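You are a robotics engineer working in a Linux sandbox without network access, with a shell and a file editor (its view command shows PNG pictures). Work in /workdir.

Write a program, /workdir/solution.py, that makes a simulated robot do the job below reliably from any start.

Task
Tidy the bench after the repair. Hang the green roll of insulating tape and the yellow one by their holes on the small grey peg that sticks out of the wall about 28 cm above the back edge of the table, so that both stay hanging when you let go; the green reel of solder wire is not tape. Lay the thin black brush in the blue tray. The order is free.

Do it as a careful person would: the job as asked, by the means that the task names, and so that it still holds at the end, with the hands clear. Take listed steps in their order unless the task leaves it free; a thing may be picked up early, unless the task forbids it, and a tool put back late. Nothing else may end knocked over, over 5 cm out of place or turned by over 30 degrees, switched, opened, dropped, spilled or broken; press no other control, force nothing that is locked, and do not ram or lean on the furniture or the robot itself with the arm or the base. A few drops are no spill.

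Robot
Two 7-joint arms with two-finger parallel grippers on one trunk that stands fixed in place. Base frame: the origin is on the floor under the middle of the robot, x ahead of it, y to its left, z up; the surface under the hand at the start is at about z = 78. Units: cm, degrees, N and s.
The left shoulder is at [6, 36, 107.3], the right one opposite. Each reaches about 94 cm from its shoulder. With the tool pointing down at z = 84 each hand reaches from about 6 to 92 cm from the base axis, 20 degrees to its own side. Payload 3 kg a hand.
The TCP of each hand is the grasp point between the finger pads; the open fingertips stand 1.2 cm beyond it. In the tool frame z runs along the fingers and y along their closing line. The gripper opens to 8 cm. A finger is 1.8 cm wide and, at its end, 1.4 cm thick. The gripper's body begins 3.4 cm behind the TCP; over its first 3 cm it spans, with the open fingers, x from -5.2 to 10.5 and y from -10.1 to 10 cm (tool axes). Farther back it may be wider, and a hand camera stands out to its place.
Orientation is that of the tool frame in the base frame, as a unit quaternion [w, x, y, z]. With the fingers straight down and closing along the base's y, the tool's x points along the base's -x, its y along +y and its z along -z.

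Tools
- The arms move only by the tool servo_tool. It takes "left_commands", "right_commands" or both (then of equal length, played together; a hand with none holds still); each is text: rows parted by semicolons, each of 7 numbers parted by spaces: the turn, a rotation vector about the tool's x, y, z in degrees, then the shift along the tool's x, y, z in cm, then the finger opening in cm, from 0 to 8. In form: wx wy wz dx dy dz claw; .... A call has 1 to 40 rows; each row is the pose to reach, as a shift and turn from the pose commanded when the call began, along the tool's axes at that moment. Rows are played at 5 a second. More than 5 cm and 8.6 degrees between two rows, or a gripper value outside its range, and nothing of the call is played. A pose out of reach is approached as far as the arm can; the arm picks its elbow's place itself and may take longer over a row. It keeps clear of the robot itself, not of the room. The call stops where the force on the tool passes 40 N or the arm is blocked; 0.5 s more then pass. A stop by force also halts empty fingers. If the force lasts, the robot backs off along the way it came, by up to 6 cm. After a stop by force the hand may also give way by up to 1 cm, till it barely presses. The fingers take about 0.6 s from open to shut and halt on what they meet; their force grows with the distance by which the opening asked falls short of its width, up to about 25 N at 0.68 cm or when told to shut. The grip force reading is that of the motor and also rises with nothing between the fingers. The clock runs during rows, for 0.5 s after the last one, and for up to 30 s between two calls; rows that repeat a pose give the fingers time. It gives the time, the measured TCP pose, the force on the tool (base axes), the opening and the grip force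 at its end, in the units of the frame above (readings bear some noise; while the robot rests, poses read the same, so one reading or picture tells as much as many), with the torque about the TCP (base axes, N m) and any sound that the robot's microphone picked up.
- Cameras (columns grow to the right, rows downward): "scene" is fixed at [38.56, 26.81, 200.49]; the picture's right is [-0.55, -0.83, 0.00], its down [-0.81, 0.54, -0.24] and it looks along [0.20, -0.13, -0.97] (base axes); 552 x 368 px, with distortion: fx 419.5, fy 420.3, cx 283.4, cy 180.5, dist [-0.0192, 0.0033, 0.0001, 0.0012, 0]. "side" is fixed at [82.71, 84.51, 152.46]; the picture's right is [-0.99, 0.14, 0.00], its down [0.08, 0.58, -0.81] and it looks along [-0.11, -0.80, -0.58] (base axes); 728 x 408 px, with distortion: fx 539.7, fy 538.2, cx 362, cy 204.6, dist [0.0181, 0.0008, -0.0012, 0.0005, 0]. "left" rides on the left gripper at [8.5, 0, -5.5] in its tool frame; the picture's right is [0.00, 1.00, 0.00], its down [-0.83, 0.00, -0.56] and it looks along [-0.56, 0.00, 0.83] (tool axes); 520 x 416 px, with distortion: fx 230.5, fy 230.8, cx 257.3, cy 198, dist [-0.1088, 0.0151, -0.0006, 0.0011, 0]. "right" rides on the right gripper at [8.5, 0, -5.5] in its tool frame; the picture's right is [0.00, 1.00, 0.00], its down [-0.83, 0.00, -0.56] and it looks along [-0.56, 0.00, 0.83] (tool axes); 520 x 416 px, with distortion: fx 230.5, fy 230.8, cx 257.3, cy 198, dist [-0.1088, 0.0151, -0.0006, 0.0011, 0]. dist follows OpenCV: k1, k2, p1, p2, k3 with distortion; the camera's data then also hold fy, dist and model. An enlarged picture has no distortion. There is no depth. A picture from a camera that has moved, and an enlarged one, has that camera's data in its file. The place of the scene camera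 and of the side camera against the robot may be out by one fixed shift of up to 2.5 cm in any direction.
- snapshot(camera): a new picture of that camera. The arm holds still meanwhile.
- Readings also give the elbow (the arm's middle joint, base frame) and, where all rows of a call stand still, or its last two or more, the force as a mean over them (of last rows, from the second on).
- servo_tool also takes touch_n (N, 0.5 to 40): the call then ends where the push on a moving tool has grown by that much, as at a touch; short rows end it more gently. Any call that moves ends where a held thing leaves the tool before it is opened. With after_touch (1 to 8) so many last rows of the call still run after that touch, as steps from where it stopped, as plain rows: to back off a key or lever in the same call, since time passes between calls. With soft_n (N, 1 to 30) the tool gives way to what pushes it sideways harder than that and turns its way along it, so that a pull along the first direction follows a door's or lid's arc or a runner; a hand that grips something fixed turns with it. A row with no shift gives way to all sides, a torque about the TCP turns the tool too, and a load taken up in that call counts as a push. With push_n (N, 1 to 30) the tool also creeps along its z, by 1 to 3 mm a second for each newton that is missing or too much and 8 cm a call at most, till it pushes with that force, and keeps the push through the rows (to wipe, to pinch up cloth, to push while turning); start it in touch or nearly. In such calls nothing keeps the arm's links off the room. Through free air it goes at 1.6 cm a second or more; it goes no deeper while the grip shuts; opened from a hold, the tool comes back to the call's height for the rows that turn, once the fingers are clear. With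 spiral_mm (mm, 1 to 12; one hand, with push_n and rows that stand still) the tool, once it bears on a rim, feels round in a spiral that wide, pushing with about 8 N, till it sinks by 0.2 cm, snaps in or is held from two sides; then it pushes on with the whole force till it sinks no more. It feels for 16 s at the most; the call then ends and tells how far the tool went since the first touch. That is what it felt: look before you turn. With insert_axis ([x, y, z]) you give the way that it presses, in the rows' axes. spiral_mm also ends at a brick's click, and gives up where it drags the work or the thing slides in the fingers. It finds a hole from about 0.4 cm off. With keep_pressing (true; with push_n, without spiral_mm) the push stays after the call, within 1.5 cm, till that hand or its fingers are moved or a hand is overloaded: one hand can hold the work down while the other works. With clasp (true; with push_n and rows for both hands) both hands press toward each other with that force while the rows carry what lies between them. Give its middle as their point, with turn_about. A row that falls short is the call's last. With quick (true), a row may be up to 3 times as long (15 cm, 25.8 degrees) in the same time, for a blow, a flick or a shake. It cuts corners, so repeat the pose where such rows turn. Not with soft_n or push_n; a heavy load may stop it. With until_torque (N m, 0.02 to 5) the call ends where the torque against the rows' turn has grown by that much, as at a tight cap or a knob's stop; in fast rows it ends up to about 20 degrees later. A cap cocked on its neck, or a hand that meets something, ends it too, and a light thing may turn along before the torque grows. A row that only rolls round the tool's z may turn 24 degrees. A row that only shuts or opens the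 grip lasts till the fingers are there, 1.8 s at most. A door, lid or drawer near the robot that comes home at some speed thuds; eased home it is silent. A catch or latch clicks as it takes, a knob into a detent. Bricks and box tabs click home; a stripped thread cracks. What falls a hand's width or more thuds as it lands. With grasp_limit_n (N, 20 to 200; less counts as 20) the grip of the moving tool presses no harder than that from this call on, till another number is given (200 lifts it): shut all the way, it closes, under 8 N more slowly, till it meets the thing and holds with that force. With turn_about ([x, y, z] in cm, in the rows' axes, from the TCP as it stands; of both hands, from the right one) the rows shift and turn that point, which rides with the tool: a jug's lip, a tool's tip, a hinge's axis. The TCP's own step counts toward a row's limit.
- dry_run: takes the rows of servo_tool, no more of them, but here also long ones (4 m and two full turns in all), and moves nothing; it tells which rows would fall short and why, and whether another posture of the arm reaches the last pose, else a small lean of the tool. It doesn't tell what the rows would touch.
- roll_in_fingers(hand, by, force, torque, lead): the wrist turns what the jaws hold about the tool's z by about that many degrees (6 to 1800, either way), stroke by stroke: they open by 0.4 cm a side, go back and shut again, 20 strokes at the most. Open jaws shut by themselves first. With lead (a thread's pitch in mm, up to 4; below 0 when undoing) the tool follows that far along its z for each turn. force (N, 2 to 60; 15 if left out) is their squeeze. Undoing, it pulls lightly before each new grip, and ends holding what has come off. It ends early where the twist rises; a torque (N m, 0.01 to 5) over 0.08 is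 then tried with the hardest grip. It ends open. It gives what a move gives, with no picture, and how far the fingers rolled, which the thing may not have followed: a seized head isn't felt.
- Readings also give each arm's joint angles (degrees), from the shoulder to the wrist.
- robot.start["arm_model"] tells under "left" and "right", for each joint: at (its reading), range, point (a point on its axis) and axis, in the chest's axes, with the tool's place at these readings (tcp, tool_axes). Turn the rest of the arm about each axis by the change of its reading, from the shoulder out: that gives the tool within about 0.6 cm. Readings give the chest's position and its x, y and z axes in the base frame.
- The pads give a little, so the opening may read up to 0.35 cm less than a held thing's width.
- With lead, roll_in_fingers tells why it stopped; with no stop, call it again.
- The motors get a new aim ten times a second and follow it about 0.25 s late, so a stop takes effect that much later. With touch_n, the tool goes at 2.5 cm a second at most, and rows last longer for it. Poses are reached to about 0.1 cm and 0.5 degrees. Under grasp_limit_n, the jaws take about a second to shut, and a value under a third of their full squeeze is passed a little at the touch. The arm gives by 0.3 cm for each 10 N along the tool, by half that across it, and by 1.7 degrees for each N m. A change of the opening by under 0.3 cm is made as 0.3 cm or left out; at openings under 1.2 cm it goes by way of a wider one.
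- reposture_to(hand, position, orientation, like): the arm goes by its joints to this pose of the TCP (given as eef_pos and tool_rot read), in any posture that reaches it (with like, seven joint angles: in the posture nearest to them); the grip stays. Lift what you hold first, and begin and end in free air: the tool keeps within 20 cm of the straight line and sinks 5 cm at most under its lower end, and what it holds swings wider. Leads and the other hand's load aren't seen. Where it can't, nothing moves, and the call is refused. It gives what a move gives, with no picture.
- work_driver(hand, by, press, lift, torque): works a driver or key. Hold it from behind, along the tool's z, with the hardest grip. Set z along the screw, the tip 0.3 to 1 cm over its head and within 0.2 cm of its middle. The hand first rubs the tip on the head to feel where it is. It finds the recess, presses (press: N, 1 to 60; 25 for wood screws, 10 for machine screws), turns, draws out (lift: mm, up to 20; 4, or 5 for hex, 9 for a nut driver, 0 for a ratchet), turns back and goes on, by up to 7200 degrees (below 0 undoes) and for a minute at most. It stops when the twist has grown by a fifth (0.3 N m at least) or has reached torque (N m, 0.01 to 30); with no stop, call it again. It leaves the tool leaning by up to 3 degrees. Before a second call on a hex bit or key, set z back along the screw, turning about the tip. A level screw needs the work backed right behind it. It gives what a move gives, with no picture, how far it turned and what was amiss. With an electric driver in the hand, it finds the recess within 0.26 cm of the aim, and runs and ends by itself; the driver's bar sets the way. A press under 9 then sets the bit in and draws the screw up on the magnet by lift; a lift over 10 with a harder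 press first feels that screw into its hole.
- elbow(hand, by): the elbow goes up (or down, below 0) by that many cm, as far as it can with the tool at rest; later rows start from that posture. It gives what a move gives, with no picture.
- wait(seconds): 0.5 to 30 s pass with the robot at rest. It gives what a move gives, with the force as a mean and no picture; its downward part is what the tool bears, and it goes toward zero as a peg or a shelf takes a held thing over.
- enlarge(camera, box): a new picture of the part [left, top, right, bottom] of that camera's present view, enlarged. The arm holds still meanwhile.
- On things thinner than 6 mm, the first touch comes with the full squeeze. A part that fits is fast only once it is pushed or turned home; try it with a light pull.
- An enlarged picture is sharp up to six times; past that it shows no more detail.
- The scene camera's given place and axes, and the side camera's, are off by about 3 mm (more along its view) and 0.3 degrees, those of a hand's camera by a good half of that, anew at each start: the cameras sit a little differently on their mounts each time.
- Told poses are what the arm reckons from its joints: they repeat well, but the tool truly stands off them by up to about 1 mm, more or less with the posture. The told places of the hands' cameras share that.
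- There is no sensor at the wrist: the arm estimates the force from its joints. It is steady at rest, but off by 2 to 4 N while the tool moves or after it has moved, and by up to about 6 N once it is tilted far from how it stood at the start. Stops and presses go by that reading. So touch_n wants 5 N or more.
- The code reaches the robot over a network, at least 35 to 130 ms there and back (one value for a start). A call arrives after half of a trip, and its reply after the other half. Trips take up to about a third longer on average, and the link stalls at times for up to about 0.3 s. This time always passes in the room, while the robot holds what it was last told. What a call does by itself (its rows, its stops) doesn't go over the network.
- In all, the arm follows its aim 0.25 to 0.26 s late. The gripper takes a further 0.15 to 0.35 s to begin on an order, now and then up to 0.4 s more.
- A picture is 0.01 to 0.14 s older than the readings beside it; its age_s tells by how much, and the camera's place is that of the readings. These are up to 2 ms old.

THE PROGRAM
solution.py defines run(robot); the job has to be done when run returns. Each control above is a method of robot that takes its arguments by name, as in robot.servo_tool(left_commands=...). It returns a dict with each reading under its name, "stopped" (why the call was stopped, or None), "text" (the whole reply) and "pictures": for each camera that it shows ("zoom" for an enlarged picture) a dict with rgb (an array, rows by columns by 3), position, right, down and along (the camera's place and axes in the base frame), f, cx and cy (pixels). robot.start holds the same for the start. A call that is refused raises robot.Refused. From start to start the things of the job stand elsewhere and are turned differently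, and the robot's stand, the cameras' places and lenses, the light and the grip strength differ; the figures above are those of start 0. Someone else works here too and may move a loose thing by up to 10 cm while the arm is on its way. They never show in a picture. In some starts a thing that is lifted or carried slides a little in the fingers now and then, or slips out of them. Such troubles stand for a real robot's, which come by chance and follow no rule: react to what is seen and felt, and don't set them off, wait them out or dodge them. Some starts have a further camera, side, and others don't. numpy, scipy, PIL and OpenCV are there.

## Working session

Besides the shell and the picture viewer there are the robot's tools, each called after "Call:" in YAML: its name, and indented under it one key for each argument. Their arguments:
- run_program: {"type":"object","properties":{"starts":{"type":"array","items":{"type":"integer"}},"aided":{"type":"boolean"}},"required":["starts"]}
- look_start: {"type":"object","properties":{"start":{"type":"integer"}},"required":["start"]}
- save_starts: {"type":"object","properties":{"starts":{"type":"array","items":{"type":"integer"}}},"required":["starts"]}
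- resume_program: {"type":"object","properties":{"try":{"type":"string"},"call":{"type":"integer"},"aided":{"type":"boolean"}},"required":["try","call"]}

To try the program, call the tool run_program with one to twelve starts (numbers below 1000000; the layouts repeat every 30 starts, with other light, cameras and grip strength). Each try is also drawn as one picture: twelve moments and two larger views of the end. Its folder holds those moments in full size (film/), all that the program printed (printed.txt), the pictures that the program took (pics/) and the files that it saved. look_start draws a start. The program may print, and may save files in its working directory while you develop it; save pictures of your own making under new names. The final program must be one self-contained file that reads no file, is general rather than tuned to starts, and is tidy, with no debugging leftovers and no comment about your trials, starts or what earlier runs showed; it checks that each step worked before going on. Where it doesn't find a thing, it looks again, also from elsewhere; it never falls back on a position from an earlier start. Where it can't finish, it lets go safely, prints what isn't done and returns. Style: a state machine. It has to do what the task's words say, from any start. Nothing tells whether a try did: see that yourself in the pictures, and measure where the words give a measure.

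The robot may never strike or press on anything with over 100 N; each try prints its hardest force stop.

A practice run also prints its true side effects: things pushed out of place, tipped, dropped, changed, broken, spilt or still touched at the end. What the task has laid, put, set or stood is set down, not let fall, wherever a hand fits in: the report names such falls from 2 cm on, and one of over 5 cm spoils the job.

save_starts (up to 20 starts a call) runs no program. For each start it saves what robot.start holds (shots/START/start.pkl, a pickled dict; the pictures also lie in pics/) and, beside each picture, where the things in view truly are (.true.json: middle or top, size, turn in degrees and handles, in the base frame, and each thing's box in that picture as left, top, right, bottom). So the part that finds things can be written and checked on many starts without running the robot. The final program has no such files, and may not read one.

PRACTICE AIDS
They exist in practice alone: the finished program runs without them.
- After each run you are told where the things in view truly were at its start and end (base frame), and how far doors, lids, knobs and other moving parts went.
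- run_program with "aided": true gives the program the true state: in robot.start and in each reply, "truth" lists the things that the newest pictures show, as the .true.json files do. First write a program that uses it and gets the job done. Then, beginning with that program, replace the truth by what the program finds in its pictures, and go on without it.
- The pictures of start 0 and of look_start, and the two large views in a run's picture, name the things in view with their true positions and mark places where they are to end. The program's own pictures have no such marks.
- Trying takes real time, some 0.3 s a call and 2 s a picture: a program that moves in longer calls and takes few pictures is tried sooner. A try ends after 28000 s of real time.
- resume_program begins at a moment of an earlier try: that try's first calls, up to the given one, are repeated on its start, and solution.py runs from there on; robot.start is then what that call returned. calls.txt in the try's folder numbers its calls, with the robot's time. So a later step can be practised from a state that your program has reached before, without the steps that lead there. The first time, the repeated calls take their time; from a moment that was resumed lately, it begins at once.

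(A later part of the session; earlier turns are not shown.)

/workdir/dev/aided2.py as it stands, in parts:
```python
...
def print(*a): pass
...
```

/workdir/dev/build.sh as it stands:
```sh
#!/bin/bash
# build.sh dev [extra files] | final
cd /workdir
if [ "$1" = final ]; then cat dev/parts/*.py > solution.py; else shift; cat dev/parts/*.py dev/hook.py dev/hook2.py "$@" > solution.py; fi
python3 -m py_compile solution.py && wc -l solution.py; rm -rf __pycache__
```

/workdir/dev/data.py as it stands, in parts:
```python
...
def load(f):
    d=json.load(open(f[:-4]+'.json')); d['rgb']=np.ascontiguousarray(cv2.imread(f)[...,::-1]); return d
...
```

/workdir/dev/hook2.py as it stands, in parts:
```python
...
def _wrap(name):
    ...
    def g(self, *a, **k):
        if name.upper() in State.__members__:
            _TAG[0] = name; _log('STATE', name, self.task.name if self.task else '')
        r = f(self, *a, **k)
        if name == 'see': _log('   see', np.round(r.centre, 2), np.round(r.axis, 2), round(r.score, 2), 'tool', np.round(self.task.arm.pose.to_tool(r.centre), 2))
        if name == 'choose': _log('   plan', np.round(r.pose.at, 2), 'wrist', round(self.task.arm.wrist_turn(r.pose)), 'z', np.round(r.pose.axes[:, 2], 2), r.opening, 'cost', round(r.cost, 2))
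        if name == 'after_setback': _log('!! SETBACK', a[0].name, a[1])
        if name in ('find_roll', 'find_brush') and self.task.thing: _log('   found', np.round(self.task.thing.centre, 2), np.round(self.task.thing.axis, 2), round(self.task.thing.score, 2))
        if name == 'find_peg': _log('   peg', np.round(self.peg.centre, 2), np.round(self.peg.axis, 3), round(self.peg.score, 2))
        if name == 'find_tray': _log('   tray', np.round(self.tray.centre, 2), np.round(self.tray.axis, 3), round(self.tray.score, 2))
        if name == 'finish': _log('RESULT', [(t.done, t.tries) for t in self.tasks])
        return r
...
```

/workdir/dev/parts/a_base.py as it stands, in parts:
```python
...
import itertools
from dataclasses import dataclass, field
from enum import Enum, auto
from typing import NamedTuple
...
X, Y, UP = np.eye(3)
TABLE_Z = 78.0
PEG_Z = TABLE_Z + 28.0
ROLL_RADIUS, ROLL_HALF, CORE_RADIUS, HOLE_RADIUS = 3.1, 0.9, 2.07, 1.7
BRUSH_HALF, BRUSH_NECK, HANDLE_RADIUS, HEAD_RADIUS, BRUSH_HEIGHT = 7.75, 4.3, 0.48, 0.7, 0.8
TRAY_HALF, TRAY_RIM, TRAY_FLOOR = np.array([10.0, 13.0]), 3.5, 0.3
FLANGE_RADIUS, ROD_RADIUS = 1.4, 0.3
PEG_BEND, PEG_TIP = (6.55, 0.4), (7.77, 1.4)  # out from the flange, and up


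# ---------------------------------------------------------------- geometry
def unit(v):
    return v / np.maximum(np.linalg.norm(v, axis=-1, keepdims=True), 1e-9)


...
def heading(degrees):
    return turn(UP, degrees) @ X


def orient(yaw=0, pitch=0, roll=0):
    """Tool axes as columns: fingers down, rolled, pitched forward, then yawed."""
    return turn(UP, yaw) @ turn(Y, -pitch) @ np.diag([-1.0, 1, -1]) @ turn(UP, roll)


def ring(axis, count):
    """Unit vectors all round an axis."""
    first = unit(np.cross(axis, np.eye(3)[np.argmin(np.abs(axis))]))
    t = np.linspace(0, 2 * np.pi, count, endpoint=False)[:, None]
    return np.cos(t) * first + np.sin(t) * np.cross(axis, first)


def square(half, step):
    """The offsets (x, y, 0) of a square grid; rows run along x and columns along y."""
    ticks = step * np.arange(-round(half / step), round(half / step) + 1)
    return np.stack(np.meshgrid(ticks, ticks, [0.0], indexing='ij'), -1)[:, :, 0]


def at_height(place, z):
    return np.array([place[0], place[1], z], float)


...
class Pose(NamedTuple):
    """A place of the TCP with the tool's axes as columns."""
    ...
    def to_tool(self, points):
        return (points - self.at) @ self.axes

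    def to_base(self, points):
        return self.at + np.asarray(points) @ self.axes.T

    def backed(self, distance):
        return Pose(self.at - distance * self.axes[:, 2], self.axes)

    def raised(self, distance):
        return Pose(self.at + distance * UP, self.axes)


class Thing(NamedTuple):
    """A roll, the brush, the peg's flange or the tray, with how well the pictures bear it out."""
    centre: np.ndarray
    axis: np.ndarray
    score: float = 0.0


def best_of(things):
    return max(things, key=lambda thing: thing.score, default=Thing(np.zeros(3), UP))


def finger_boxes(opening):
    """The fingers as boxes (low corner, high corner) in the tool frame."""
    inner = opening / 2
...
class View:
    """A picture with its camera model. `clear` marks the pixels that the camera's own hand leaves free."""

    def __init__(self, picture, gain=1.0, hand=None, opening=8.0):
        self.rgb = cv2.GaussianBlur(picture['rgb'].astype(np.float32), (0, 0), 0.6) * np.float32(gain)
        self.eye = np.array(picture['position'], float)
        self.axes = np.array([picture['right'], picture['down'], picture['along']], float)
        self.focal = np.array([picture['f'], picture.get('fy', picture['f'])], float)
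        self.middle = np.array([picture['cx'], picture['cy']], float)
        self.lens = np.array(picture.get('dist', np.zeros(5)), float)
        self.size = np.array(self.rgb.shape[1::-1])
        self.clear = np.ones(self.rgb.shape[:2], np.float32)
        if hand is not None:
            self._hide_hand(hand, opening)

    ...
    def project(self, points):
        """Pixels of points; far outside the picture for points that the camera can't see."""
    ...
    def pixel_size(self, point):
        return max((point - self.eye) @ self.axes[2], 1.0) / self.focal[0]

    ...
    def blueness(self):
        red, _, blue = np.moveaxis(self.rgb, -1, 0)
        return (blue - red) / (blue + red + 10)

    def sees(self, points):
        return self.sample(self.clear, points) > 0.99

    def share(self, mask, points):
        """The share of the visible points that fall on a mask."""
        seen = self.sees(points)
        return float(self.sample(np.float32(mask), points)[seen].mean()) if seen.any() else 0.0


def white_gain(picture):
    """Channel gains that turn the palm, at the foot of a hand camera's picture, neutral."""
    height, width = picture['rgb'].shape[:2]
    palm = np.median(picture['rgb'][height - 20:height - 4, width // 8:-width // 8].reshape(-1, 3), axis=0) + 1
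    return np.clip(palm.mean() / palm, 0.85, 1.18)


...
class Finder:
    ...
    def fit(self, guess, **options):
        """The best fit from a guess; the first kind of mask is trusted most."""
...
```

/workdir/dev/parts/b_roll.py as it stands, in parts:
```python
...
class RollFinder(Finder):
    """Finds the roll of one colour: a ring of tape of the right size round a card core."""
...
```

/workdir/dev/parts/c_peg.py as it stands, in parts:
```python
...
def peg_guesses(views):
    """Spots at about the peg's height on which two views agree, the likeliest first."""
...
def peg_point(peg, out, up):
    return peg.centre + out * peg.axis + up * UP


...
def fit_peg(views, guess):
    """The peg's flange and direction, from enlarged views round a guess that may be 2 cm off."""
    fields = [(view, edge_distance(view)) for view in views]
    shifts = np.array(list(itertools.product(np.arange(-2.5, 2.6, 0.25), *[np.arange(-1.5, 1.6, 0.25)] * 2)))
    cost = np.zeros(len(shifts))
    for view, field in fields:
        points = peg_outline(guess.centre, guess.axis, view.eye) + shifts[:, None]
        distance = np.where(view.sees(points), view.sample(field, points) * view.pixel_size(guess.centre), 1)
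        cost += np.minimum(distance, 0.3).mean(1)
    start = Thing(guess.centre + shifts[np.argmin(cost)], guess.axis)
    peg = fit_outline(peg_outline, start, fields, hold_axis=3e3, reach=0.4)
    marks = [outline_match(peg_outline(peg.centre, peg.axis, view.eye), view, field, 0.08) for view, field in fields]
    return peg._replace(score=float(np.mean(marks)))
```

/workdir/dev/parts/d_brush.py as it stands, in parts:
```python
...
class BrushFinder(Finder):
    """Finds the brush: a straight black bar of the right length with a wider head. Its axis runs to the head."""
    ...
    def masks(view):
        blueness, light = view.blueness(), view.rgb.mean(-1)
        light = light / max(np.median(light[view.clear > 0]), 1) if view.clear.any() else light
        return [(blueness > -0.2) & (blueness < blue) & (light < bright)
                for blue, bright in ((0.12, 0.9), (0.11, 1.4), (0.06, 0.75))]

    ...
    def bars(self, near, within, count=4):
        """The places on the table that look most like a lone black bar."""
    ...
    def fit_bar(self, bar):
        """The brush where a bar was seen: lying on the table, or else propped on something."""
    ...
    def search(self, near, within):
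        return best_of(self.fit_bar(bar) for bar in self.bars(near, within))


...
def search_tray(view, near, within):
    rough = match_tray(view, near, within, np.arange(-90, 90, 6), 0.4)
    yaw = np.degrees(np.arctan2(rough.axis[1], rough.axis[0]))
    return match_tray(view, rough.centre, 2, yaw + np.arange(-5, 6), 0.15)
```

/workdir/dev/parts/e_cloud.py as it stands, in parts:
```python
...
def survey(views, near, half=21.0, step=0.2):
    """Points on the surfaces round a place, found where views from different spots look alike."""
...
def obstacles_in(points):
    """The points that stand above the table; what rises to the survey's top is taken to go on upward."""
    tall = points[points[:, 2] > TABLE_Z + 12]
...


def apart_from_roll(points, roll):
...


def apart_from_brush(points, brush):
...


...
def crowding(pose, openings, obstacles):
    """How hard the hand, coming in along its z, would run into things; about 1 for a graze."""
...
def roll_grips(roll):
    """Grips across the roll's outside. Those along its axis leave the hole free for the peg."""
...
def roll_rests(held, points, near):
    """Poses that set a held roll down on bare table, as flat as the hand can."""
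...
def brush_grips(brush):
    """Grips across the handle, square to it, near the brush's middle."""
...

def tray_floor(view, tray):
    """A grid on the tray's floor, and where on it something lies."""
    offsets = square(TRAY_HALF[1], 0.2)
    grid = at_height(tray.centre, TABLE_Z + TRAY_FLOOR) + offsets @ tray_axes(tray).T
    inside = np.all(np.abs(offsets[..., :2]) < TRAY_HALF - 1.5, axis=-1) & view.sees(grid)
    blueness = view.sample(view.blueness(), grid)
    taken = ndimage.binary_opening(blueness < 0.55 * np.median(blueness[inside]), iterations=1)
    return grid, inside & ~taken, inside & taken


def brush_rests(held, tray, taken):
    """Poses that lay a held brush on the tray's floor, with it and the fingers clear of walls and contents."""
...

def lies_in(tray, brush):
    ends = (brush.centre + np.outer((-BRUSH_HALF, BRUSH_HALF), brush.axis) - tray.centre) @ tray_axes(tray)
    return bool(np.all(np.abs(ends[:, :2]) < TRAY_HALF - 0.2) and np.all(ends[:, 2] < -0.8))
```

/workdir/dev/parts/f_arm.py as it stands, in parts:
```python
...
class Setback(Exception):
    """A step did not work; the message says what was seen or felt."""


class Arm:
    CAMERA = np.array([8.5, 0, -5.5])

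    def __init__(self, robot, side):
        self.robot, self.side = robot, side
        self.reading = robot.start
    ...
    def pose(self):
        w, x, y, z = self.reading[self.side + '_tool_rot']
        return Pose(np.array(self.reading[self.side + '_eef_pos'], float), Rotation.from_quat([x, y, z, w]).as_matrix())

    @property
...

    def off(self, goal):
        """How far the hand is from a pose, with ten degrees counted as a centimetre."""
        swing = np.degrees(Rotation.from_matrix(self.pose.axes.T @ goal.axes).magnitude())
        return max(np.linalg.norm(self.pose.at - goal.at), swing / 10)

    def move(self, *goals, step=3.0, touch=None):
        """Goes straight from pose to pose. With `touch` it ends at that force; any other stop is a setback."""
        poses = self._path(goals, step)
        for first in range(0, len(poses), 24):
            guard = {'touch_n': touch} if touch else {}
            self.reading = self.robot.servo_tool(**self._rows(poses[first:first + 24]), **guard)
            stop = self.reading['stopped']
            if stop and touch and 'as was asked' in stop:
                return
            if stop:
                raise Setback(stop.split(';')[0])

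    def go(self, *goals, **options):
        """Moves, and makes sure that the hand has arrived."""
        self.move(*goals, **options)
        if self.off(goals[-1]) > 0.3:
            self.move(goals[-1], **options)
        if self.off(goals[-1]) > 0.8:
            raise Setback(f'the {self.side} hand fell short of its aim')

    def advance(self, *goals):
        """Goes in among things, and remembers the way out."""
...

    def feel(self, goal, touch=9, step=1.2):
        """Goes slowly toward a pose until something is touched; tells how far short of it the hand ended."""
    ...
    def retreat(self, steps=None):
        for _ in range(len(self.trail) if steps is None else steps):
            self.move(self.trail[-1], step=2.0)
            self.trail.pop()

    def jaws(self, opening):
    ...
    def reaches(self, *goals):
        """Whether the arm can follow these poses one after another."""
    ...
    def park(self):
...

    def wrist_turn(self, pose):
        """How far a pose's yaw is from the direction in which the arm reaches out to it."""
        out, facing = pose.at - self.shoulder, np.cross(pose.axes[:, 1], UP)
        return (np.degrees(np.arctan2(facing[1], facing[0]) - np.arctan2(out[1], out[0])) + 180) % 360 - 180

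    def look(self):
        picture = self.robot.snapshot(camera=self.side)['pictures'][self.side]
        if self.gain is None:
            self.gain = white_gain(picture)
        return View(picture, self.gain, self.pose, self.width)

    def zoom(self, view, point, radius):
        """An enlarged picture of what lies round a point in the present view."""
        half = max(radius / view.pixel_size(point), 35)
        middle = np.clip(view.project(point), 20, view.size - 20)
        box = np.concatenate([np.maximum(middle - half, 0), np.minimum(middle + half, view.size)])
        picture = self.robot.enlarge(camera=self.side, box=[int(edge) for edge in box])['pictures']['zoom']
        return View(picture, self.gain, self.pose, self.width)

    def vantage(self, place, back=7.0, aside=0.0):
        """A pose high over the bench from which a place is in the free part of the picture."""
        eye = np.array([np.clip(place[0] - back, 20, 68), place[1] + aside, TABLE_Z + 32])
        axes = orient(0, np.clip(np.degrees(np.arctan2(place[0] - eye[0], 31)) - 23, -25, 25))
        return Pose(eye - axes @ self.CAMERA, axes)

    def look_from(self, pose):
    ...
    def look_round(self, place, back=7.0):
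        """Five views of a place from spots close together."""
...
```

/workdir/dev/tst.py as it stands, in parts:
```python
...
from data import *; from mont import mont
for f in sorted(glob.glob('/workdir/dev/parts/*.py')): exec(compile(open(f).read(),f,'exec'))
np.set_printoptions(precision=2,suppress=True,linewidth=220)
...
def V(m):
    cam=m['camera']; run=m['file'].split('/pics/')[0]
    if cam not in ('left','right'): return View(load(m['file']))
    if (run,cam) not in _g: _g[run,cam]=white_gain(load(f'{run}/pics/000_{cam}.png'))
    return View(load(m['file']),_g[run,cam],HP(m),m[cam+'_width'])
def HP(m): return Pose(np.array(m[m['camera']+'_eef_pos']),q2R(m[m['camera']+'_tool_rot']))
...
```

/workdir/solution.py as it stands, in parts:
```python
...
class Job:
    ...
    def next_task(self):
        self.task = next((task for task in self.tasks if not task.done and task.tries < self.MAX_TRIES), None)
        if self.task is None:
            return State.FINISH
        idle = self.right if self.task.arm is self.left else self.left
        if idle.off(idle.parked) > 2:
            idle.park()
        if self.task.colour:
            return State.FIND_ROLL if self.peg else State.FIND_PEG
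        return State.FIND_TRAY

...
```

```bash
cd /workdir; ls runs/007_start0/pics | tr '\n' ' '; cat dev/mont.py
```

```text
000_left.json 000_left.png 000_right.json 000_right.png 000_scene.json 000_scene.png 000_side.json 000_side.png 004_left.json 004_left.png 006_left.json 006_left.png 007_zoom.json 007_zoom.png 009_left.json 009_left.png 010_zoom.json 010_zoom.png 013_left.json 013_left.png 014_zoom.json 014_zoom.png 016_left.json 016_left.png 017_zoom.json 017_zoom.png 021_left.json 021_left.png 023_left.json 023_left.png 025_left.json 025_left.png 027_left.json 027_left.png 030_left.json 030_left.png 032_left.json 032_left.png 037_left.json 037_left.png 040_left.json 040_left.png 043_left.json 043_left.png 049_left.json 049_left.png 054_left.json 054_left.png 062_left.json 062_left.png 063_zoom.json 063_zoom.png 066_left.json 066_left.png 068_left.json 068_left.png 070_left.json 070_left.png 072_left.json 072_left.png 075_left.json 075_left.png 077_left.json 077_left.png 082_left.json 082_left.png 085_left.json 085_left.png 088_left.json 088_left.png 094_left.json 094_left.png 099_left.json 099_left.png 108_left.json 108_left.png 109_zoom.json 109_zoom.png 111_left.json 111_left.png 113_left.json 113_left.png 116_left.json 116_left.png 118_left.json 118_left.png 121_left.json 121_left.png 123_left.json 123_left.png 126_left.json 126_left.png 128_left.json 128_left.png 131_left.json 131_left.png 133_scene.json 133_scene.png 134_side.json 134_side.png 136_left.json 136_left.png 139_left.json 139_left.png 141_left.json 141_left.png 144_left.json 144_left.png 146_left.json 146_left.png 148_left.json 148_left.png 151_left.json 151_left.png 153_left.json 153_left.png 155_scene.json 155_scene.png 156_side.json 156_side.png 158_left.json 158_left.png 160_left.json 160_left.png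 163_left.json 163_left.png 165_left.json 165_left.png 167_left.json 167_left.png 170_left.json 170_left.png 172_left.json 172_left.png 174_left.json 174_left.png 177_scene.json 177_scene.png 178_side.json 178_side.png 181_right.json 181_right.png 183_right.json 183_right.png 185_right.json 185_right.png 187_right.json 187_right.png 189_right.json 189_right.png 191_right.json 191_right.png 194_right.json 194_right.png 195_zoom.json 195_zoom.png 197_right.json 197_right.png 199_right.json 199_right.png 201_right.json 201_right.png 203_right.json 203_right.png 205_right.json 205_right.png 210_right.json 210_right.png 212_right.json 212_right.png 215_right.json 215_right.png 219_right.json 219_right.png 224_right.json 224_right.png 225_zoom.json 225_zoom.png # notes (dev only)
import sys,cv2,numpy as np,os
def mont(files,out,cols=3,w=520,h=417):
    ims=[]
    for f in files:
        im=cv2.imread(f) if isinstance(f,str) else f
        k=min(w/im.shape[1],h/im.shape[0]); im=cv2.resize(im,None,fx=k,fy=k,interpolation=cv2.INTER_AREA if k<1 else cv2.INTER_CUBIC) if abs(k-1)>0.01 else im
        c=np.zeros((h,w,3),np.uint8); im=im[:h,:w]; c[:im.shape[0],:im.shape[1]]=im
        if isinstance(f,str):
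            p=f.split('/'); cv2.putText(c,(p[1] if len(p)>2 else '')+' '+p[-1][:-4],(3,14),0,.45,(255,0,255),1)
        ims.append(c)
    while len(ims)%cols: ims.append(ims[0]*0)
    cv2.imwrite(out,np.vstack([np.hstack(ims[i:i+cols]) for i in range(0,len(ims),cols)]))
if __name__=='__main__':
    cols=int(sys.argv[1]); w=int(sys.argv[2]); mont(sys.argv[3:],'/workdir/view/m.png',cols,w,int(w*.802))
```

View /workdir/runs/007_start0/film.png

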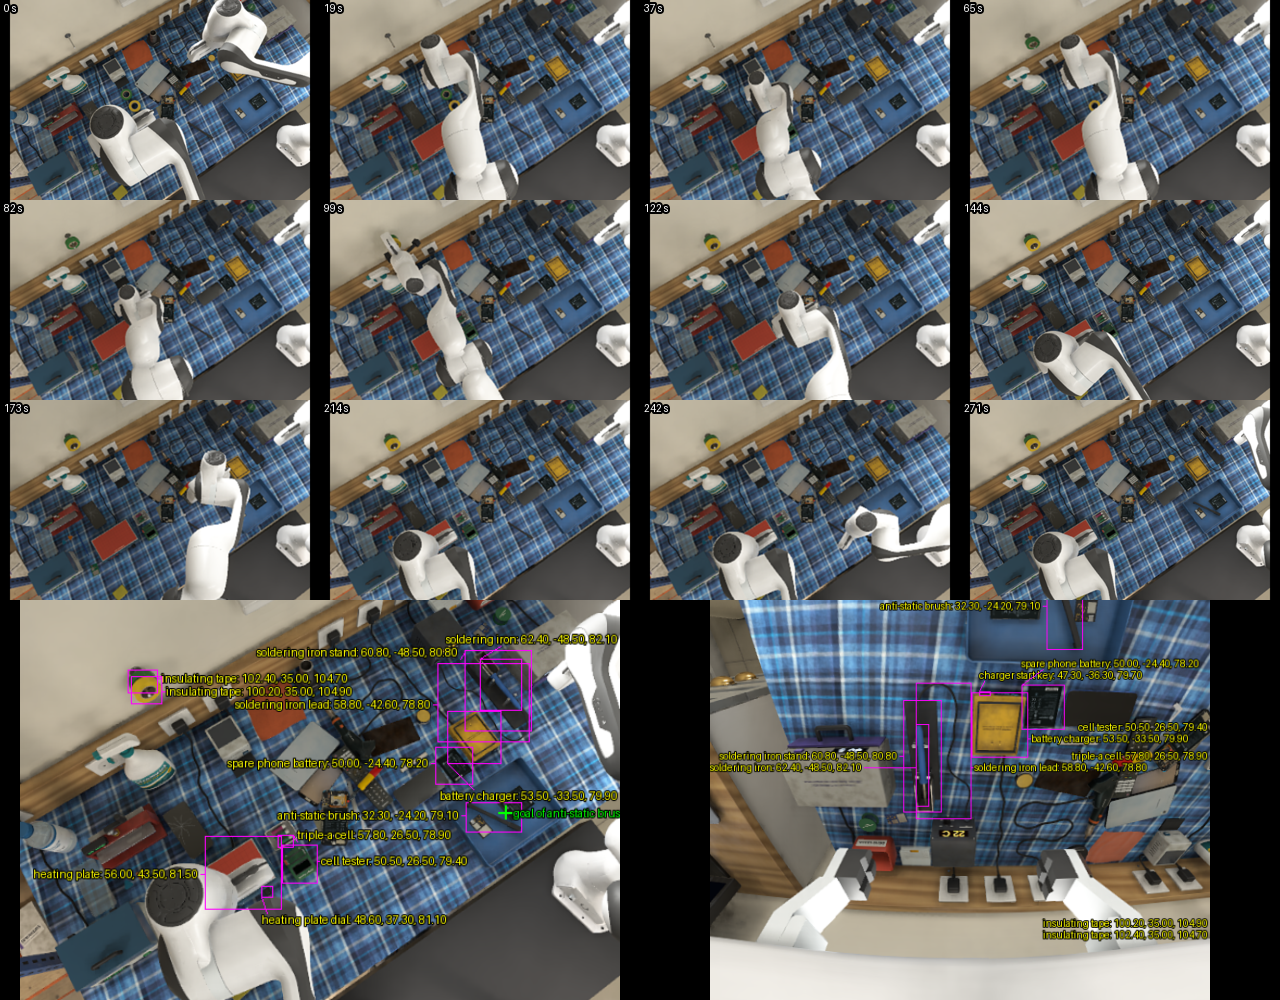

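```bash
cd /workdir; R=runs/007_start0/pics; python3 dev/mont.py 4 400 $R/062_left.png $R/063_zoom.png $R/108_left.png $R/109_zoom.png $R/010_zoom.png $R/099_left.png $R/219_right.png $R/225_zoom.png
```

```text
(no output)
```

View /workdir/view/m.png

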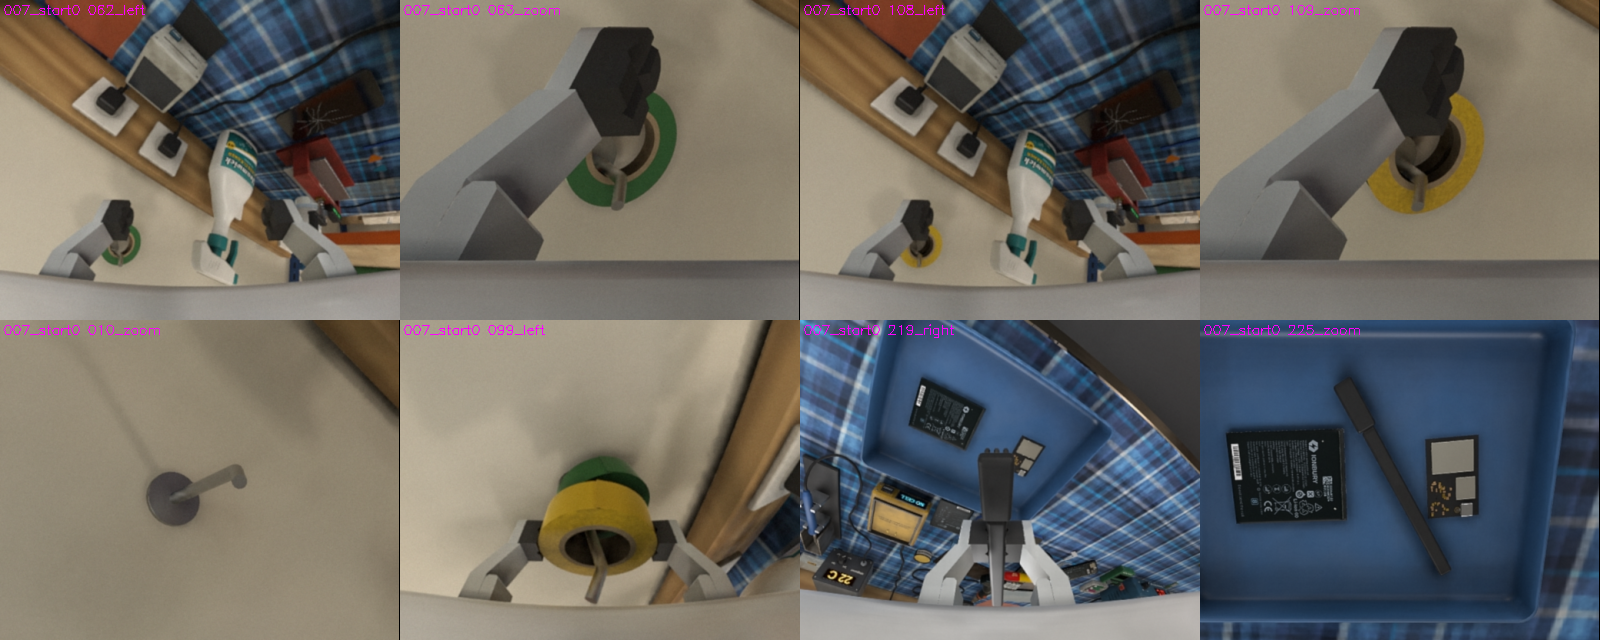

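```bash
cd /workdir; cp -r dev/parts dev/parts_v1; python3 - <<'EOF'
import re
def sub(f, a, b, n=1):
    s=open(f).read(); assert s.count(a)>=1, (f,a); open(f,'w').write(s.replace(a,b) if n==0 else s.replace(a,b,n))
A='dev/parts/a_base.py'; F='dev/parts/f_arm.py'; E='dev/parts/e_cloud.py'
sub(A,"from dataclasses import dataclass, field\n","from dataclasses import dataclass\n")
sub(A,"""    def __init__(self, picture, gain=1.0, hand=None, opening=8.0):
""","""    def __init__(self, picture, camera, gain=1.0, hand=None, opening=8.0):
        self.source = camera, gain, hand, opening
""")
sub(A,"""def white_gain(picture):""",'''def enlarged(robot, view, point, radius):
    """An enlarged picture of what lies round a point, from a camera that has not moved since the view."""
    half = max(radius / view.pixel_size(point), 35)
    middle = np.clip(view.project(point), 20, view.size - 20)
    box = np.concatenate([np.maximum(middle - half, 0), np.minimum(middle + half, view.size)])
    reply = robot.enlarge(camera=view.source[0], box=[int(edge) for edge in box])
    return View(reply['pictures']['zoom'], *view.source)


def white_gain(picture):''')
s=open(F).read()
i=s.index("    def zoom(self"); j=s.index("    def vantage(")
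s=s[:i]+s[j:]
s=s.replace("return View(picture, self.gain, self.pose, self.width)","return View(picture, self.side, self.gain, self.pose, self.width)")
s=s.replace('''    """A step did not work; the message says what was seen or felt."""
''','''    """A step did not work; the message says what was seen or felt."""
    COST = 1  # in tries


class NotFound(Setback):
    """A thing was looked for from every lookout, in vain."""
    COST = 4
''')
s=s.replace('''        return Pose(np.array(self.reading[self.side + '_eef_pos'], float), Rotation.from_quat([x, y, z, w]).as_matrix())
''','''        axes = Rotation.from_quat([x, y, z, w]).as_matrix()
        return Pose(np.array(self.reading[self.side + '_eef_pos'], float), axes)
''')
s=s.replace('''        for _ in range(len(self.trail) if steps is None else steps):
''','''        """Goes back along the way that it came in."""
        for _ in range(len(self.trail) if steps is None else steps):
''')
open(F,'w').write(s)
sub(E,'''def tray_floor(view, tray):
    """A grid on the tray's floor, and where on it something lies."""
''','''def tray_floor(view, tray):
    """Points on the tray's floor: those that are bare, and those on which something lies."""
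''')
sub(E,"    return grid, inside & ~taken, inside & taken","    return grid[inside & ~taken], grid[inside & taken]")
sub('dev/tst.py',"return View(load(m['file']))","return View(load(m['file']),cam)")
sub('dev/tst.py',"return View(load(m['file']),_g","return View(load(m['file']),cam,_g")
EOF
cat > dev/parts/g_job.py <<'EOF'


# ---------------------------------------------------------------- the state machine

class State(Enum):
    NEXT_TASK = auto()
    FIND_PEG = auto()
    FIND_ROLL = auto()
    GRIP_ROLL = auto()
    CARRY_ROLL = auto()
    HANG_ROLL = auto()
    CHECK_ROLL = auto()
    FIND_TRAY = auto()
    FIND_BRUSH = auto()
    GRIP_BRUSH = auto()
    LAY_BRUSH = auto()
    CHECK_BRUSH = auto()
    RECOVER = auto()
    PUT_DOWN = auto()
    GIVE_UP = auto()
    FINISH = auto()
    DONE = auto()


@dataclass
class Task:
    """One thing to put away, and what is known about it so far."""
    name: str
    arm: Arm
    colour: str = None         # of a roll; None for the brush
    thing: Thing = None        # where it was last seen or lost
    points: np.ndarray = None  # the surfaces round it
    grip: Plan = None
    held: Thing = None         # how it sits in the tool frame, while the hand has it
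    blocked: tuple = ()        # poses at which the hand met something
    laid: bool = False
    done: bool = False
    tries: int = 0
    trouble: str = 'not tried'


class Job:
    """Each state is a method that returns the next state. A setback in any of them leads to RECOVER."""

    MAX_TRIES = 10
    WALL_LOOKOUTS = (38, 22, 6, 54, -10)
    ROLL_LOOKOUTS = ((72, 22), (72, 0), (72, 44), (48, 22), (90, 22), (48, 48), (48, -4), (28, 22))
    TRAY_LOOKOUTS = ((34, -30), (34, -4), (34, -56), (56, -30), (56, -4))
    BRUSH_LOOKOUTS = ((33, 0), (33, -26), (33, 20), (52, 0), (52, -26), (33, -50))
    PEG_VIEWPOINTS = ((20, 0, 12, 35, -45), (15, -1, 4, 58, -90), (21, -4, 0, 48, -60))  # see at_peg

    def __init__(self, robot):
        self.robot = robot
        self.left, self.right = Arm(robot, 'left'), Arm(robot, 'right')
        self.tasks = [Task('the green roll', self.left, 'green'), Task('the yellow roll', self.left, 'yellow'),
                      Task('the brush', self.right)]
        self.task = None
        self.peg = self.tray = None
        self.tray_bare = self.tray_taken = self.tray_points = None
        self.clearing = None  # where a roll has lain flat, and the surfaces round that place

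    def run(self):
        state = State.NEXT_TASK
        while state is not State.DONE:
            try:
                state = getattr(self, state.name.lower())()
            except (Setback, self.robot.Refused) as setback:
                state = self.after_setback(state, setback)

    def after_setback(self, state, setback):
        if state is State.FINISH:
            return State.DONE
        task = self.task
        task.tries, task.trouble = task.tries + getattr(setback, 'COST', 1), str(setback)
        print(f'Setback with {task.name}: {setback}.')
        if state is State.GIVE_UP:
            return State.FINISH
        stuck = state in (State.RECOVER, State.PUT_DOWN) and task.tries > self.MAX_TRIES
        return State.GIVE_UP if stuck else State.RECOVER

    # ---- shared steps

    def next_task(self):
        task = next((task for task in self.tasks if not task.done and task.tries < self.MAX_TRIES), None)
        if task is None:
            return State.FINISH
        self.task = task
        idle = self.right if task.arm is self.left else self.left
        if idle.off(idle.parked) > 2:
            idle.park()
        if task.colour:
            return State.FIND_ROLL if self.peg else State.FIND_PEG
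        return State.FIND_TRAY

    def views_to_search(self, last_seen, lookouts):
        """Views with the place that each is of: where the thing was last, the lookouts, then the fixed cameras."""
        arm, places = self.task.arm, [at_height(lookout, TABLE_Z) for lookout in lookouts]
        for place in ([last_seen.centre] if last_seen else []) + places:
            yield arm.look_from(arm.vantage(place)), place
        for camera in ('scene', 'side'):
            if camera in self.robot.start.get('pictures', {}):
                arm.park()
                yield View(self.robot.snapshot(camera=camera)['pictures'][camera], camera), places[0]

    def choose(self, plans, points, way_in):
        """The plan that keeps the hand clearest, among those that the arm can follow."""
        task, arm = self.task, self.task.arm
        obstacles, width = obstacles_in(points), 2 * (ROLL_RADIUS if task.colour else HANDLE_RADIUS)
        rated = []
        for plan in plans:
            strain = arm.strain(plan.pose)
            if plan.cost + strain < np.inf:
                near = obstacles[np.linalg.norm((obstacles - plan.pose.at)[:, :2], axis=1) < 18]
                again = sum(plan.pose.off(pose) < 1.8 for pose in task.blocked)
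                cost = plan.cost + strain + 3 * again + crowding(plan.pose, (plan.opening, width), near)
                rated.append(plan._replace(cost=cost))
        beyond_reach = []
        for plan in sorted(rated, key=lambda plan: plan.cost):
            if plan.cost > 18 or len(beyond_reach) > 25:
                break
            if all(plan.pose.off(pose) > 0.8 for pose in beyond_reach):
                if arm.reaches(*way_in(plan.pose), plan.pose):
                    return plan
                beyond_reach.append(plan.pose)
        raise Setback('there is no room within reach for the hand')

    @staticmethod
    def way_down(pose):
        """Where the hand turns, clear of what stands at the back of the bench, and where it starts its way in."""
        hover = pose.backed(9)
        return Pose(np.array([min(hover.at[0], 76), hover.at[1], hover.at[2] + 6]), pose.axes), hover

    def see(self, guess, **options):
        """The task's thing in a new picture, fitted from a guess."""
        views = [self.task.arm.look()]
        finder = RollFinder(views, self.task.colour) if self.task.colour else BrushFinder(views)
        return finder.fit(guess, **options)

    def see_unmoved(self, leeway):
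        """The thing as it lies now, which must be about where it was last seen."""
        last = self.task.thing
        seen = self.see(last, hold_z=1e3, hold_axis=1e4)
        if seen.score < 0.4 * last.score or np.linalg.norm(seen.centre - last.centre) > leeway:
            raise Setback('it is no longer where it was seen')
        return seen

    def take(self, widths):
        """Closes the fingers on the thing, after seeing from above and from close by that it is still there."""
        task, arm = self.task, self.task.arm
        arm.opening = task.grip.opening
        turning, hover = self.way_down(task.grip.pose)
        arm.go(turning)
        arm.advance(hover)
        seen = self.see_unmoved(1.2)
        pose = Pose(task.grip.pose.at + (seen.centre - task.thing.centre) * [1, 1, 0], hover.axes)
        task.thing = seen
        short = arm.feel(pose)
        seen = self.see_unmoved(0.7)
        if short > 0.5:
            task.blocked += (pose,)
            raise Setback('the hand met something on its way down')
        task.grip, task.held, task.laid = task.grip._replace(pose=arm.pose), seen.in_tool(arm.pose), False
        arm.jaws(0)
        if not widths[0] < arm.width < widths[1]:
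            task.blocked += (pose,)
            self.let_go(task.grip.opening)
            raise Setback('the fingers did not close on it as they should')

    def note_hold(self, **options):
        """Sees how the thing sits in the fingers; tells whether the picture showed it well."""
        task, pose = self.task, self.task.arm.pose
        seen = self.see(task.held.in_base(pose), **options)
        if seen.score > 0.45:
            task.held = seen.in_tool(pose)
        return seen.score > 0.45

    def let_go(self, opening):
        task, arm = self.task, self.task.arm
        task.thing = task.held.in_base(arm.pose)
        arm.jaws(opening)
        if arm.width < opening - 0.5:
            arm.jaws(opening)
        task.held = None

    def recover(self):
        """Gets the hand out into free air; what it still holds is then put down."""
        task, arm = self.task, self.task.arm
        if task.held:
            arm.jaws(0)
            if arm.width < (1.3 if task.colour else 0.4):
                self.let_go(2.0)
        arm.retreat()
        if task.held:
            return State.PUT_DOWN
        if arm.pose.at[2] < TABLE_Z + 16:
            arm.move(Pose(at_height(arm.pose.at, TABLE_Z + 16), arm.pose.axes))
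        if task.colour and self.peg and (not task.thing or np.linalg.norm(task.thing.centre - self.peg.centre) < 10):
            return State.CHECK_ROLL
        if task.tries % 3 == 0:
            arm.park()
        return State.NEXT_TASK

    def put_down(self):
        """Sets the held thing down on the table: the brush where it lay, a roll flat on a bare spot."""
        task, arm = self.task, self.task.arm
        plan = task.grip
        if task.colour:
            near, points = self.clearing or (task.thing.centre, task.points)
            plan = self.choose(roll_rests(task.held, points, near), points, self.way_down)
        height = max(arm.pose.at[2], plan.pose.at[2] + 10)
        arm.go(Pose(at_height(arm.pose.at, height), arm.pose.axes), self.way_down(plan.pose)[0])
        arm.advance(plan.pose.backed(6))
        if arm.feel(plan.pose) > 1.8:
            task.blocked += (plan.pose,)
            raise Setback('the hand met something as it put it down')
        self.let_go(plan.opening)
        arm.retreat()
        return State.NEXT_TASK

    def give_up(self):
        """Lowers what the hand still holds until it rests on something, and lets go there."""
        task, arm = self.task, self.task.arm
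        if task.held:
            arm.feel(Pose(at_height(arm.pose.at, TABLE_Z + 1.5), arm.pose.axes), touch=8)
            self.let_go(task.grip.opening)
        arm.retreat()
        return State.NEXT_TASK

    def finish(self):
        for task in self.tasks:
            if not task.done:
                print(f'Not done: {task.name} is not put away ({task.trouble}).')
        for arm in (self.left, self.right):
            arm.retreat()
            arm.park()
        return State.DONE

    # ---- the rolls

    @staticmethod
    def at_peg(peg, out, aside, up, pitch, roll):
        """A pose placed from the peg's flange and facing the wall."""
        yaw = np.degrees(np.arctan2(-peg.axis[1], -peg.axis[0]))
        return Pose(peg_point(peg, out, up) + aside * heading(yaw + 90), orient(yaw, pitch, roll))

    def way_to_peg(self, peg):
        """The hand turns on its side as it rises, so that its camera keeps to the right of the peg."""
        return self.at_peg(peg, 26.5, -4, -3, 25, -45), self.at_peg(peg, 18.5, -2, 3, 50, -90)

    def peg_views(self, peg):
        """Enlarged views of the peg, each from another side."""
        for viewpoint in self.PEG_VIEWPOINTS:
            view = self.left.look_from(self.at_peg(peg, *viewpoint))
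            yield enlarged(self.robot, view, peg_point(peg, 4, 0), 7)

    def find_peg(self):
        arm, views = self.left, []
        for y in self.WALL_LOOKOUTS:
            views.append(arm.look_from(Pose(np.array([70.0, y, PEG_Z + 14]), orient(0, 26))))
            guesses = [guess for guess in peg_guesses(views)[:3] if views[-1].sees(guess.centre[None])[0]]
            fits = (fit_peg([enlarged(self.robot, views[-1], peg_point(guess, 3, 0), 7)], guess) for guess in guesses)
            rough = next((Thing(fit.centre, -X) for fit in fits if fit.score > 0.6), None)
            if rough:
                peg = fit_peg(list(self.peg_views(rough)), rough)
                arm.move(self.way_to_peg(rough)[0])
                if peg.score > 0.6:
                    self.peg = peg
                    return State.FIND_ROLL
        raise NotFound('the peg is not in sight')

    def find_roll(self):
        task, arm = self.task, self.task.arm
        for view, place in self.views_to_search(task.thing, self.ROLL_LOOKOUTS):
            rough = RollFinder([view], task.colour).search(place, 45)
            if rough.score < 0.3:
                continue
            views = arm.look_round(rough.centre)
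            roll = RollFinder(views, task.colour).search(rough.centre, 12)
            if roll.score < 0.7 or roll.axis[2] < 0.7:
                slanting = [arm.look_from(arm.vantage(rough.centre, *spot)) for spot in ((7, 14), (20, 0), (7, -14))]
                roll = RollFinder(views[:1] + slanting, task.colour).search(rough.centre, 12)
            if roll.score < 0.55:
                continue
            task.thing, task.points = roll, apart_from_roll(survey(views, roll.centre), roll)
            if roll.axis[2] > 0.98 and roll.centre[2] < TABLE_Z + 1.4 and roll.centre[0] < 80:
                footprint = at_height(roll.centre, TABLE_Z) + square(ROLL_RADIUS, 0.2).reshape(-1, 3)
                self.clearing = roll.centre, np.vstack([task.points, footprint])
            return State.GRIP_ROLL
        task.thing = None
        raise NotFound('it is not in sight on the bench')

    def grip_roll(self):
        task = self.task
        task.grip = self.choose(roll_grips(task.thing), task.points, self.way_down)
        self.take(widths=(5.4, 6.7))
        task.arm.retreat(1)
        self.check_roll_hold()
        task.arm.retreat()
        return State.CARRY_ROLL

    def check_roll_hold(self):
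        task = self.task
        if not self.note_hold() or task.arm.width < 5.4:
            raise Setback('it is not seen to be in the fingers as it was gripped')
        centre, axis = task.held.centre, task.held.axis
        if abs(axis[2]) < np.cos(np.radians(21)) or abs(centre[0]) > 1.0 or centre[2] > 1.7:
            raise Setback('it sits askew or too far out in the fingers to be hung')

    def threading(self, out, up):
        """The pose that has the held roll's middle this far out from the peg's flange, and this far up."""
        pose = self.at_peg(self.peg, out, 0, up, 70, -90)
        centre = self.task.held.centre
        return Pose(pose.at - pose.axes @ [centre[0], 0, max(centre[2], 0.6)], pose.axes)

    def carry_roll(self):
        arm = self.task.arm
        first, second = self.way_to_peg(self.peg)
        arm.go(first)
        arm.advance(second, self.threading(PEG_TIP[0] + 3.0, PEG_TIP[1] + 1.0))
        self.check_roll_hold()
        return State.HANG_ROLL

    def hang_roll(self):
        """Passes the hole over the hook, and lets go once the roll is seen to be round the rod."""
        task, arm = self.task, self.task.arm
        arm.advance(self.threading(PEG_TIP[0] + 2.0, PEG_TIP[1] + 0.7))
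        if arm.feel(self.threading(PEG_BEND[0], PEG_BEND[1] + 0.1), touch=8, step=0.7) < 0.5:
            arm.feel(self.threading(PEG_BEND[0] - 1.8, -0.25), touch=8, step=0.7)
        self.note_hold()
        if not is_near_rod(self.peg, task.held.in_base(arm.pose), 0.3, HOLE_RADIUS, PEG_BEND[0] - 0.7):
            raise Setback('it did not go onto the peg')
        self.let_go(8.0)
        arm.retreat()
        return State.CHECK_ROLL

    def check_roll(self):
        """Looks at the peg: the roll must hang from it, and the tape of one hung earlier must show behind."""
        task = self.task
        earlier = [other for other in self.tasks if other.colour and other.done]
        for view in self.peg_views(self.peg):
            task.done = task.done or hangs_on(self.peg, view, task.colour)
            earlier = [other for other in earlier if not shows_on(self.peg, view, other.colour)]
            if task.done and not earlier:
                break
        task.arm.move(self.way_to_peg(self.peg)[0])
        for fallen in earlier + ([] if task.done else [task]):
            fallen.done, fallen.thing = False, Thing(at_height(peg_point(self.peg, 10, 0), TABLE_Z), UP)
        if not task.done:
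            raise Setback('it is not seen hanging on the peg')
        return State.NEXT_TASK

    # ---- the brush

    def find_tray(self):
        arm = self.task.arm
        for view, place in self.views_to_search(self.tray, self.TRAY_LOOKOUTS):
            rough = search_tray(view, place, 22)
            if rough.score < 0.45:
                continue
            views = arm.look_round(rough.centre, back=3)
            tray = search_tray(views[0], rough.centre, 10)
            if tray.score > 0.55:
                self.tray, self.tray_points = tray, survey(views, tray.centre)
                self.tray_bare, self.tray_taken = tray_floor(views[0], tray)
                return State.FIND_BRUSH
        raise NotFound('the tray is not in sight')

    def likeliest_brush(self, view, place):
        """Judges the dark bars of a view by enlarged pictures of them."""
        fits = []
        for bar in BrushFinder([view]).bars(place, 30):
            fits.append(BrushFinder([enlarged(self.robot, view, bar.centre, 11)]).fit_bar(bar))
            if fits[-1].score > 0.8:
                break
        return best_of(fits)

    def find_brush(self):
        task, arm = self.task, self.task.arm
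        for view, place in self.views_to_search(task.thing, self.BRUSH_LOOKOUTS):
            rough = self.likeliest_brush(view, place)
            if rough.score < 0.35:
                continue
            views = arm.look_round(rough.centre)
            brush = BrushFinder(views).search(rough.centre, 10)
            if brush.score < 0.5:
                continue
            task.thing = brush
            task.points, self.tray_points, self.tray_taken = (
                apart_from_brush(points, brush)
                for points in (survey(views, brush.centre), self.tray_points, self.tray_taken))
            task.done = task.laid and lies_in(self.tray, brush)
            return State.NEXT_TASK if task.done else State.GRIP_BRUSH
        task.thing = None
        raise NotFound('it is not in sight')

    def grip_brush(self):
        """Takes the brush, unless it lies in the tray already where no hand fits in."""
        task = self.task
        try:
            task.grip = self.choose(brush_grips(task.thing), task.points, self.way_down)
        except Setback:
            if lies_in(self.tray, task.thing):
                return State.CHECK_BRUSH
            raise
        self.take(widths=(0.45, 1.7))
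        return State.LAY_BRUSH

    def lay_brush(self):
        """Carries the brush low over the bench, and lets go when it rests on the tray's floor."""
        task, arm = self.task, self.task.arm
        start = arm.pose
        arm.trail.clear()
        arm.go(Pose(at_height(start.at, max(start.at[2] + 3, TABLE_Z + 6.5)), start.axes), step=1.5)
        self.note_hold(hold_z=3, hold_axis=30)
        plan = self.choose(brush_rests(task.held, self.tray, self.tray_taken), self.tray_points,
                           lambda pose: [pose.raised(5)])
        height = carrying_height(task.held, start.at, plan.pose.at, np.vstack([task.points, self.tray_points]))
        arm.go(Pose(at_height(start.at, max(height, arm.pose.at[2])), start.axes),
               Pose(at_height(plan.pose.at, height), plan.pose.axes))
        if not floor_unchanged(arm.look(), arm.pose, self.tray_bare, self.tray_taken):
            raise Setback('the tray is no longer where it was seen')
        if arm.feel(plan.pose, touch=8, step=1.0) > 1.3:
            task.blocked += (plan.pose,)
            raise Setback('the hand met something on its way into the tray')
        self.let_go(plan.opening)
        task.laid = True
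        arm.retreat()
        return State.CHECK_BRUSH

    def check_brush(self):
        task, arm = self.task, self.task.arm
        view = arm.look_from(arm.vantage(self.tray.centre, back=3))
        tray = search_tray(view, self.tray.centre, 10)
        finder = BrushFinder([enlarged(self.robot, view, task.thing.centre, 11)])
        brush = finder.fit(task.thing, hold_z=1e3, hold_axis=1e5)
        task.done = tray.score > 0.55 and brush.score > 0.6 and lies_in(tray, brush)
        if not task.done:
            raise Setback('it is not seen lying in the tray')
        return State.NEXT_TASK


def run(robot):
    Job(robot).run()
EOF
python3 - <<'EOF'
def sub(f, a, b, n=1):
    s=open(f).read(); assert s.count(a)>=1, (f,a); open(f,'w').write(s.replace(a,b) if n==0 else s.replace(a,b,n))
P='/workdir/dev/parts/'
A=P+'a_base.py'; F=P+'f_arm.py'; E=P+'e_cloud.py'; C=P+'c_peg.py'
sub(A,'''        return Pose(self.at + distance * UP, self.axes)
''','''        return Pose(self.at + distance * UP, self.axes)

    def off(self, other):
        """How far apart two poses are, with ten degrees counted as a centimetre."""
        swing = np.degrees(np.arccos(np.clip((np.trace(self.axes.T @ other.axes) - 1) / 2, -1, 1)))
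        return max(np.linalg.norm(self.at - other.at), swing / 10)
''')
sub(A,'''    score: float = 0.0

''','''    score: float = 0.0

    def in_tool(self, pose):
        return Thing(pose.to_tool(self.centre), self.axis @ pose.axes, self.score)

    def in_base(self, pose):
        return Thing(pose.to_base(self.centre), pose.axes @ self.axis, self.score)

''')
s=open(F).read()
i=s.index("    def off(self, goal)"); j=s.index("    def move(")
s=s[:i]+s[j:]
s=s.replace("self.off(","self.pose.off(")
i=s.index("    def wrist_turn("); j=s.index("    def look(self)")
s=s[:i]+'''    def strain(self, pose):
        """A cost for turning the wrist far or folding the arm tight; infinite past the wrist's range."""
        out, facing = pose.at - self.shoulder, np.cross(pose.axes[:, 1], UP)
        wrist = (np.degrees(np.arctan2(facing[1], facing[0]) - np.arctan2(out[1], out[0])) + 180) % 360 - 180
        if not -100 < wrist < 110:
            return np.inf
        return 0.003 * abs(wrist) + 0.15 * max(30 - np.linalg.norm(out[:2]), 0)

'''+s[j:]
open(F,'w').write(s)
sub(P+'g_job.py',"idle.off(","idle.pose.off(")
sub(C,'''    return peg._replace(score=float(np.mean(marks)))
''','''    return peg._replace(score=float(np.mean(marks)))


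def is_near_rod(peg, roll, up, within, length):
    """Whether a roll's middle is close to a line this far above the peg's rod, and no further out than `length`."""
    out = (roll.centre - peg.centre) @ peg.axis
    return bool(out < length and np.linalg.norm(roll.centre - peg_point(peg, out, up)) < within)


def hangs_on(peg, view, colour):
    """Whether a view shows the roll hanging by its hole, behind the hook's tip."""
    finder = RollFinder([view], colour)
    roll = best_of(finder.fit(Thing(peg_point(peg, out, -PEG_SAG), peg.axis)) for out in (2, 4, 5.5))
    return roll.score > 0.45 and is_near_rod(peg, roll, -PEG_SAG, 1.2, PEG_TIP[0])


def shows_on(peg, view, colour):
    """Whether a view shows tape of this colour round the peg, where nothing else could hold it up."""
    rims = [peg_point(peg, out, -PEG_SAG) + 2.8 * ring(peg.axis, 40) for out in np.arange(0.5, 6, 0.5)]
    return view.share(RollFinder([view], colour).masks(view)[0], np.vstack(rims)) > 0.03
''')
sub(A,'''PEG_BEND, PEG_TIP = (6.55, 0.4), (7.77, 1.4)  # out from the flange, and up
''','''PEG_BEND, PEG_TIP = (6.55, 0.4), (7.77, 1.4)  # out from the flange, and up
PEG_SAG = 1.2  # how far the middle of a hanging roll is below that of the flange
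''')
sub(E,'''def lies_in(tray, brush):''','''def carrying_height(held, start, end, points):
    """The lowest height of the TCP at which the held brush clears the tray's rim and all else on its way."""
    track = cKDTree(np.linspace(start, end, 30)[:, :2])
    heights = np.sort(np.append(points[track.query(points[:, :2])[0] < BRUSH_HALF + 1, 2], TABLE_Z))
    hang = max(held.centre[2] + BRUSH_HALF * abs(held.axis[2]) + HEAD_RADIUS, 1.2)
    return max(heights[-25:][0], TABLE_Z + TRAY_RIM + 0.3) + hang + 1.2


def floor_unchanged(view, hand, bare, taken):
    """Whether, to both sides of the held brush, the tray's floor is still blue where it was bare and only there."""
    def blue_share(points, otherwise):
        points = points[np.abs(unit(points - view.eye) @ hand.axes[:, 1]) > 0.2]
        enough = len(points) > 150 and view.sees(points).sum() > 150
        return view.share(view.blueness() > 0.15, points) if enough else otherwise

    return blue_share(bare, 1) > 0.88 and blue_share(taken, 0) < 0.35


def lies_in(tray, brush):''')
sub('/workdir/dev/hook2.py',"'wrist', round(self.task.arm.wrist_turn(r.pose))","'yaw', round(np.degrees(np.arctan2(-r.pose.axes[0, 1], r.pose.axes[1, 1])))")
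EOF
cd /workdir; dev/build.sh dev; awk 'length>120{print FILENAME": "FNR}' dev/parts/*.py
```

```text
1412 solution.py
```

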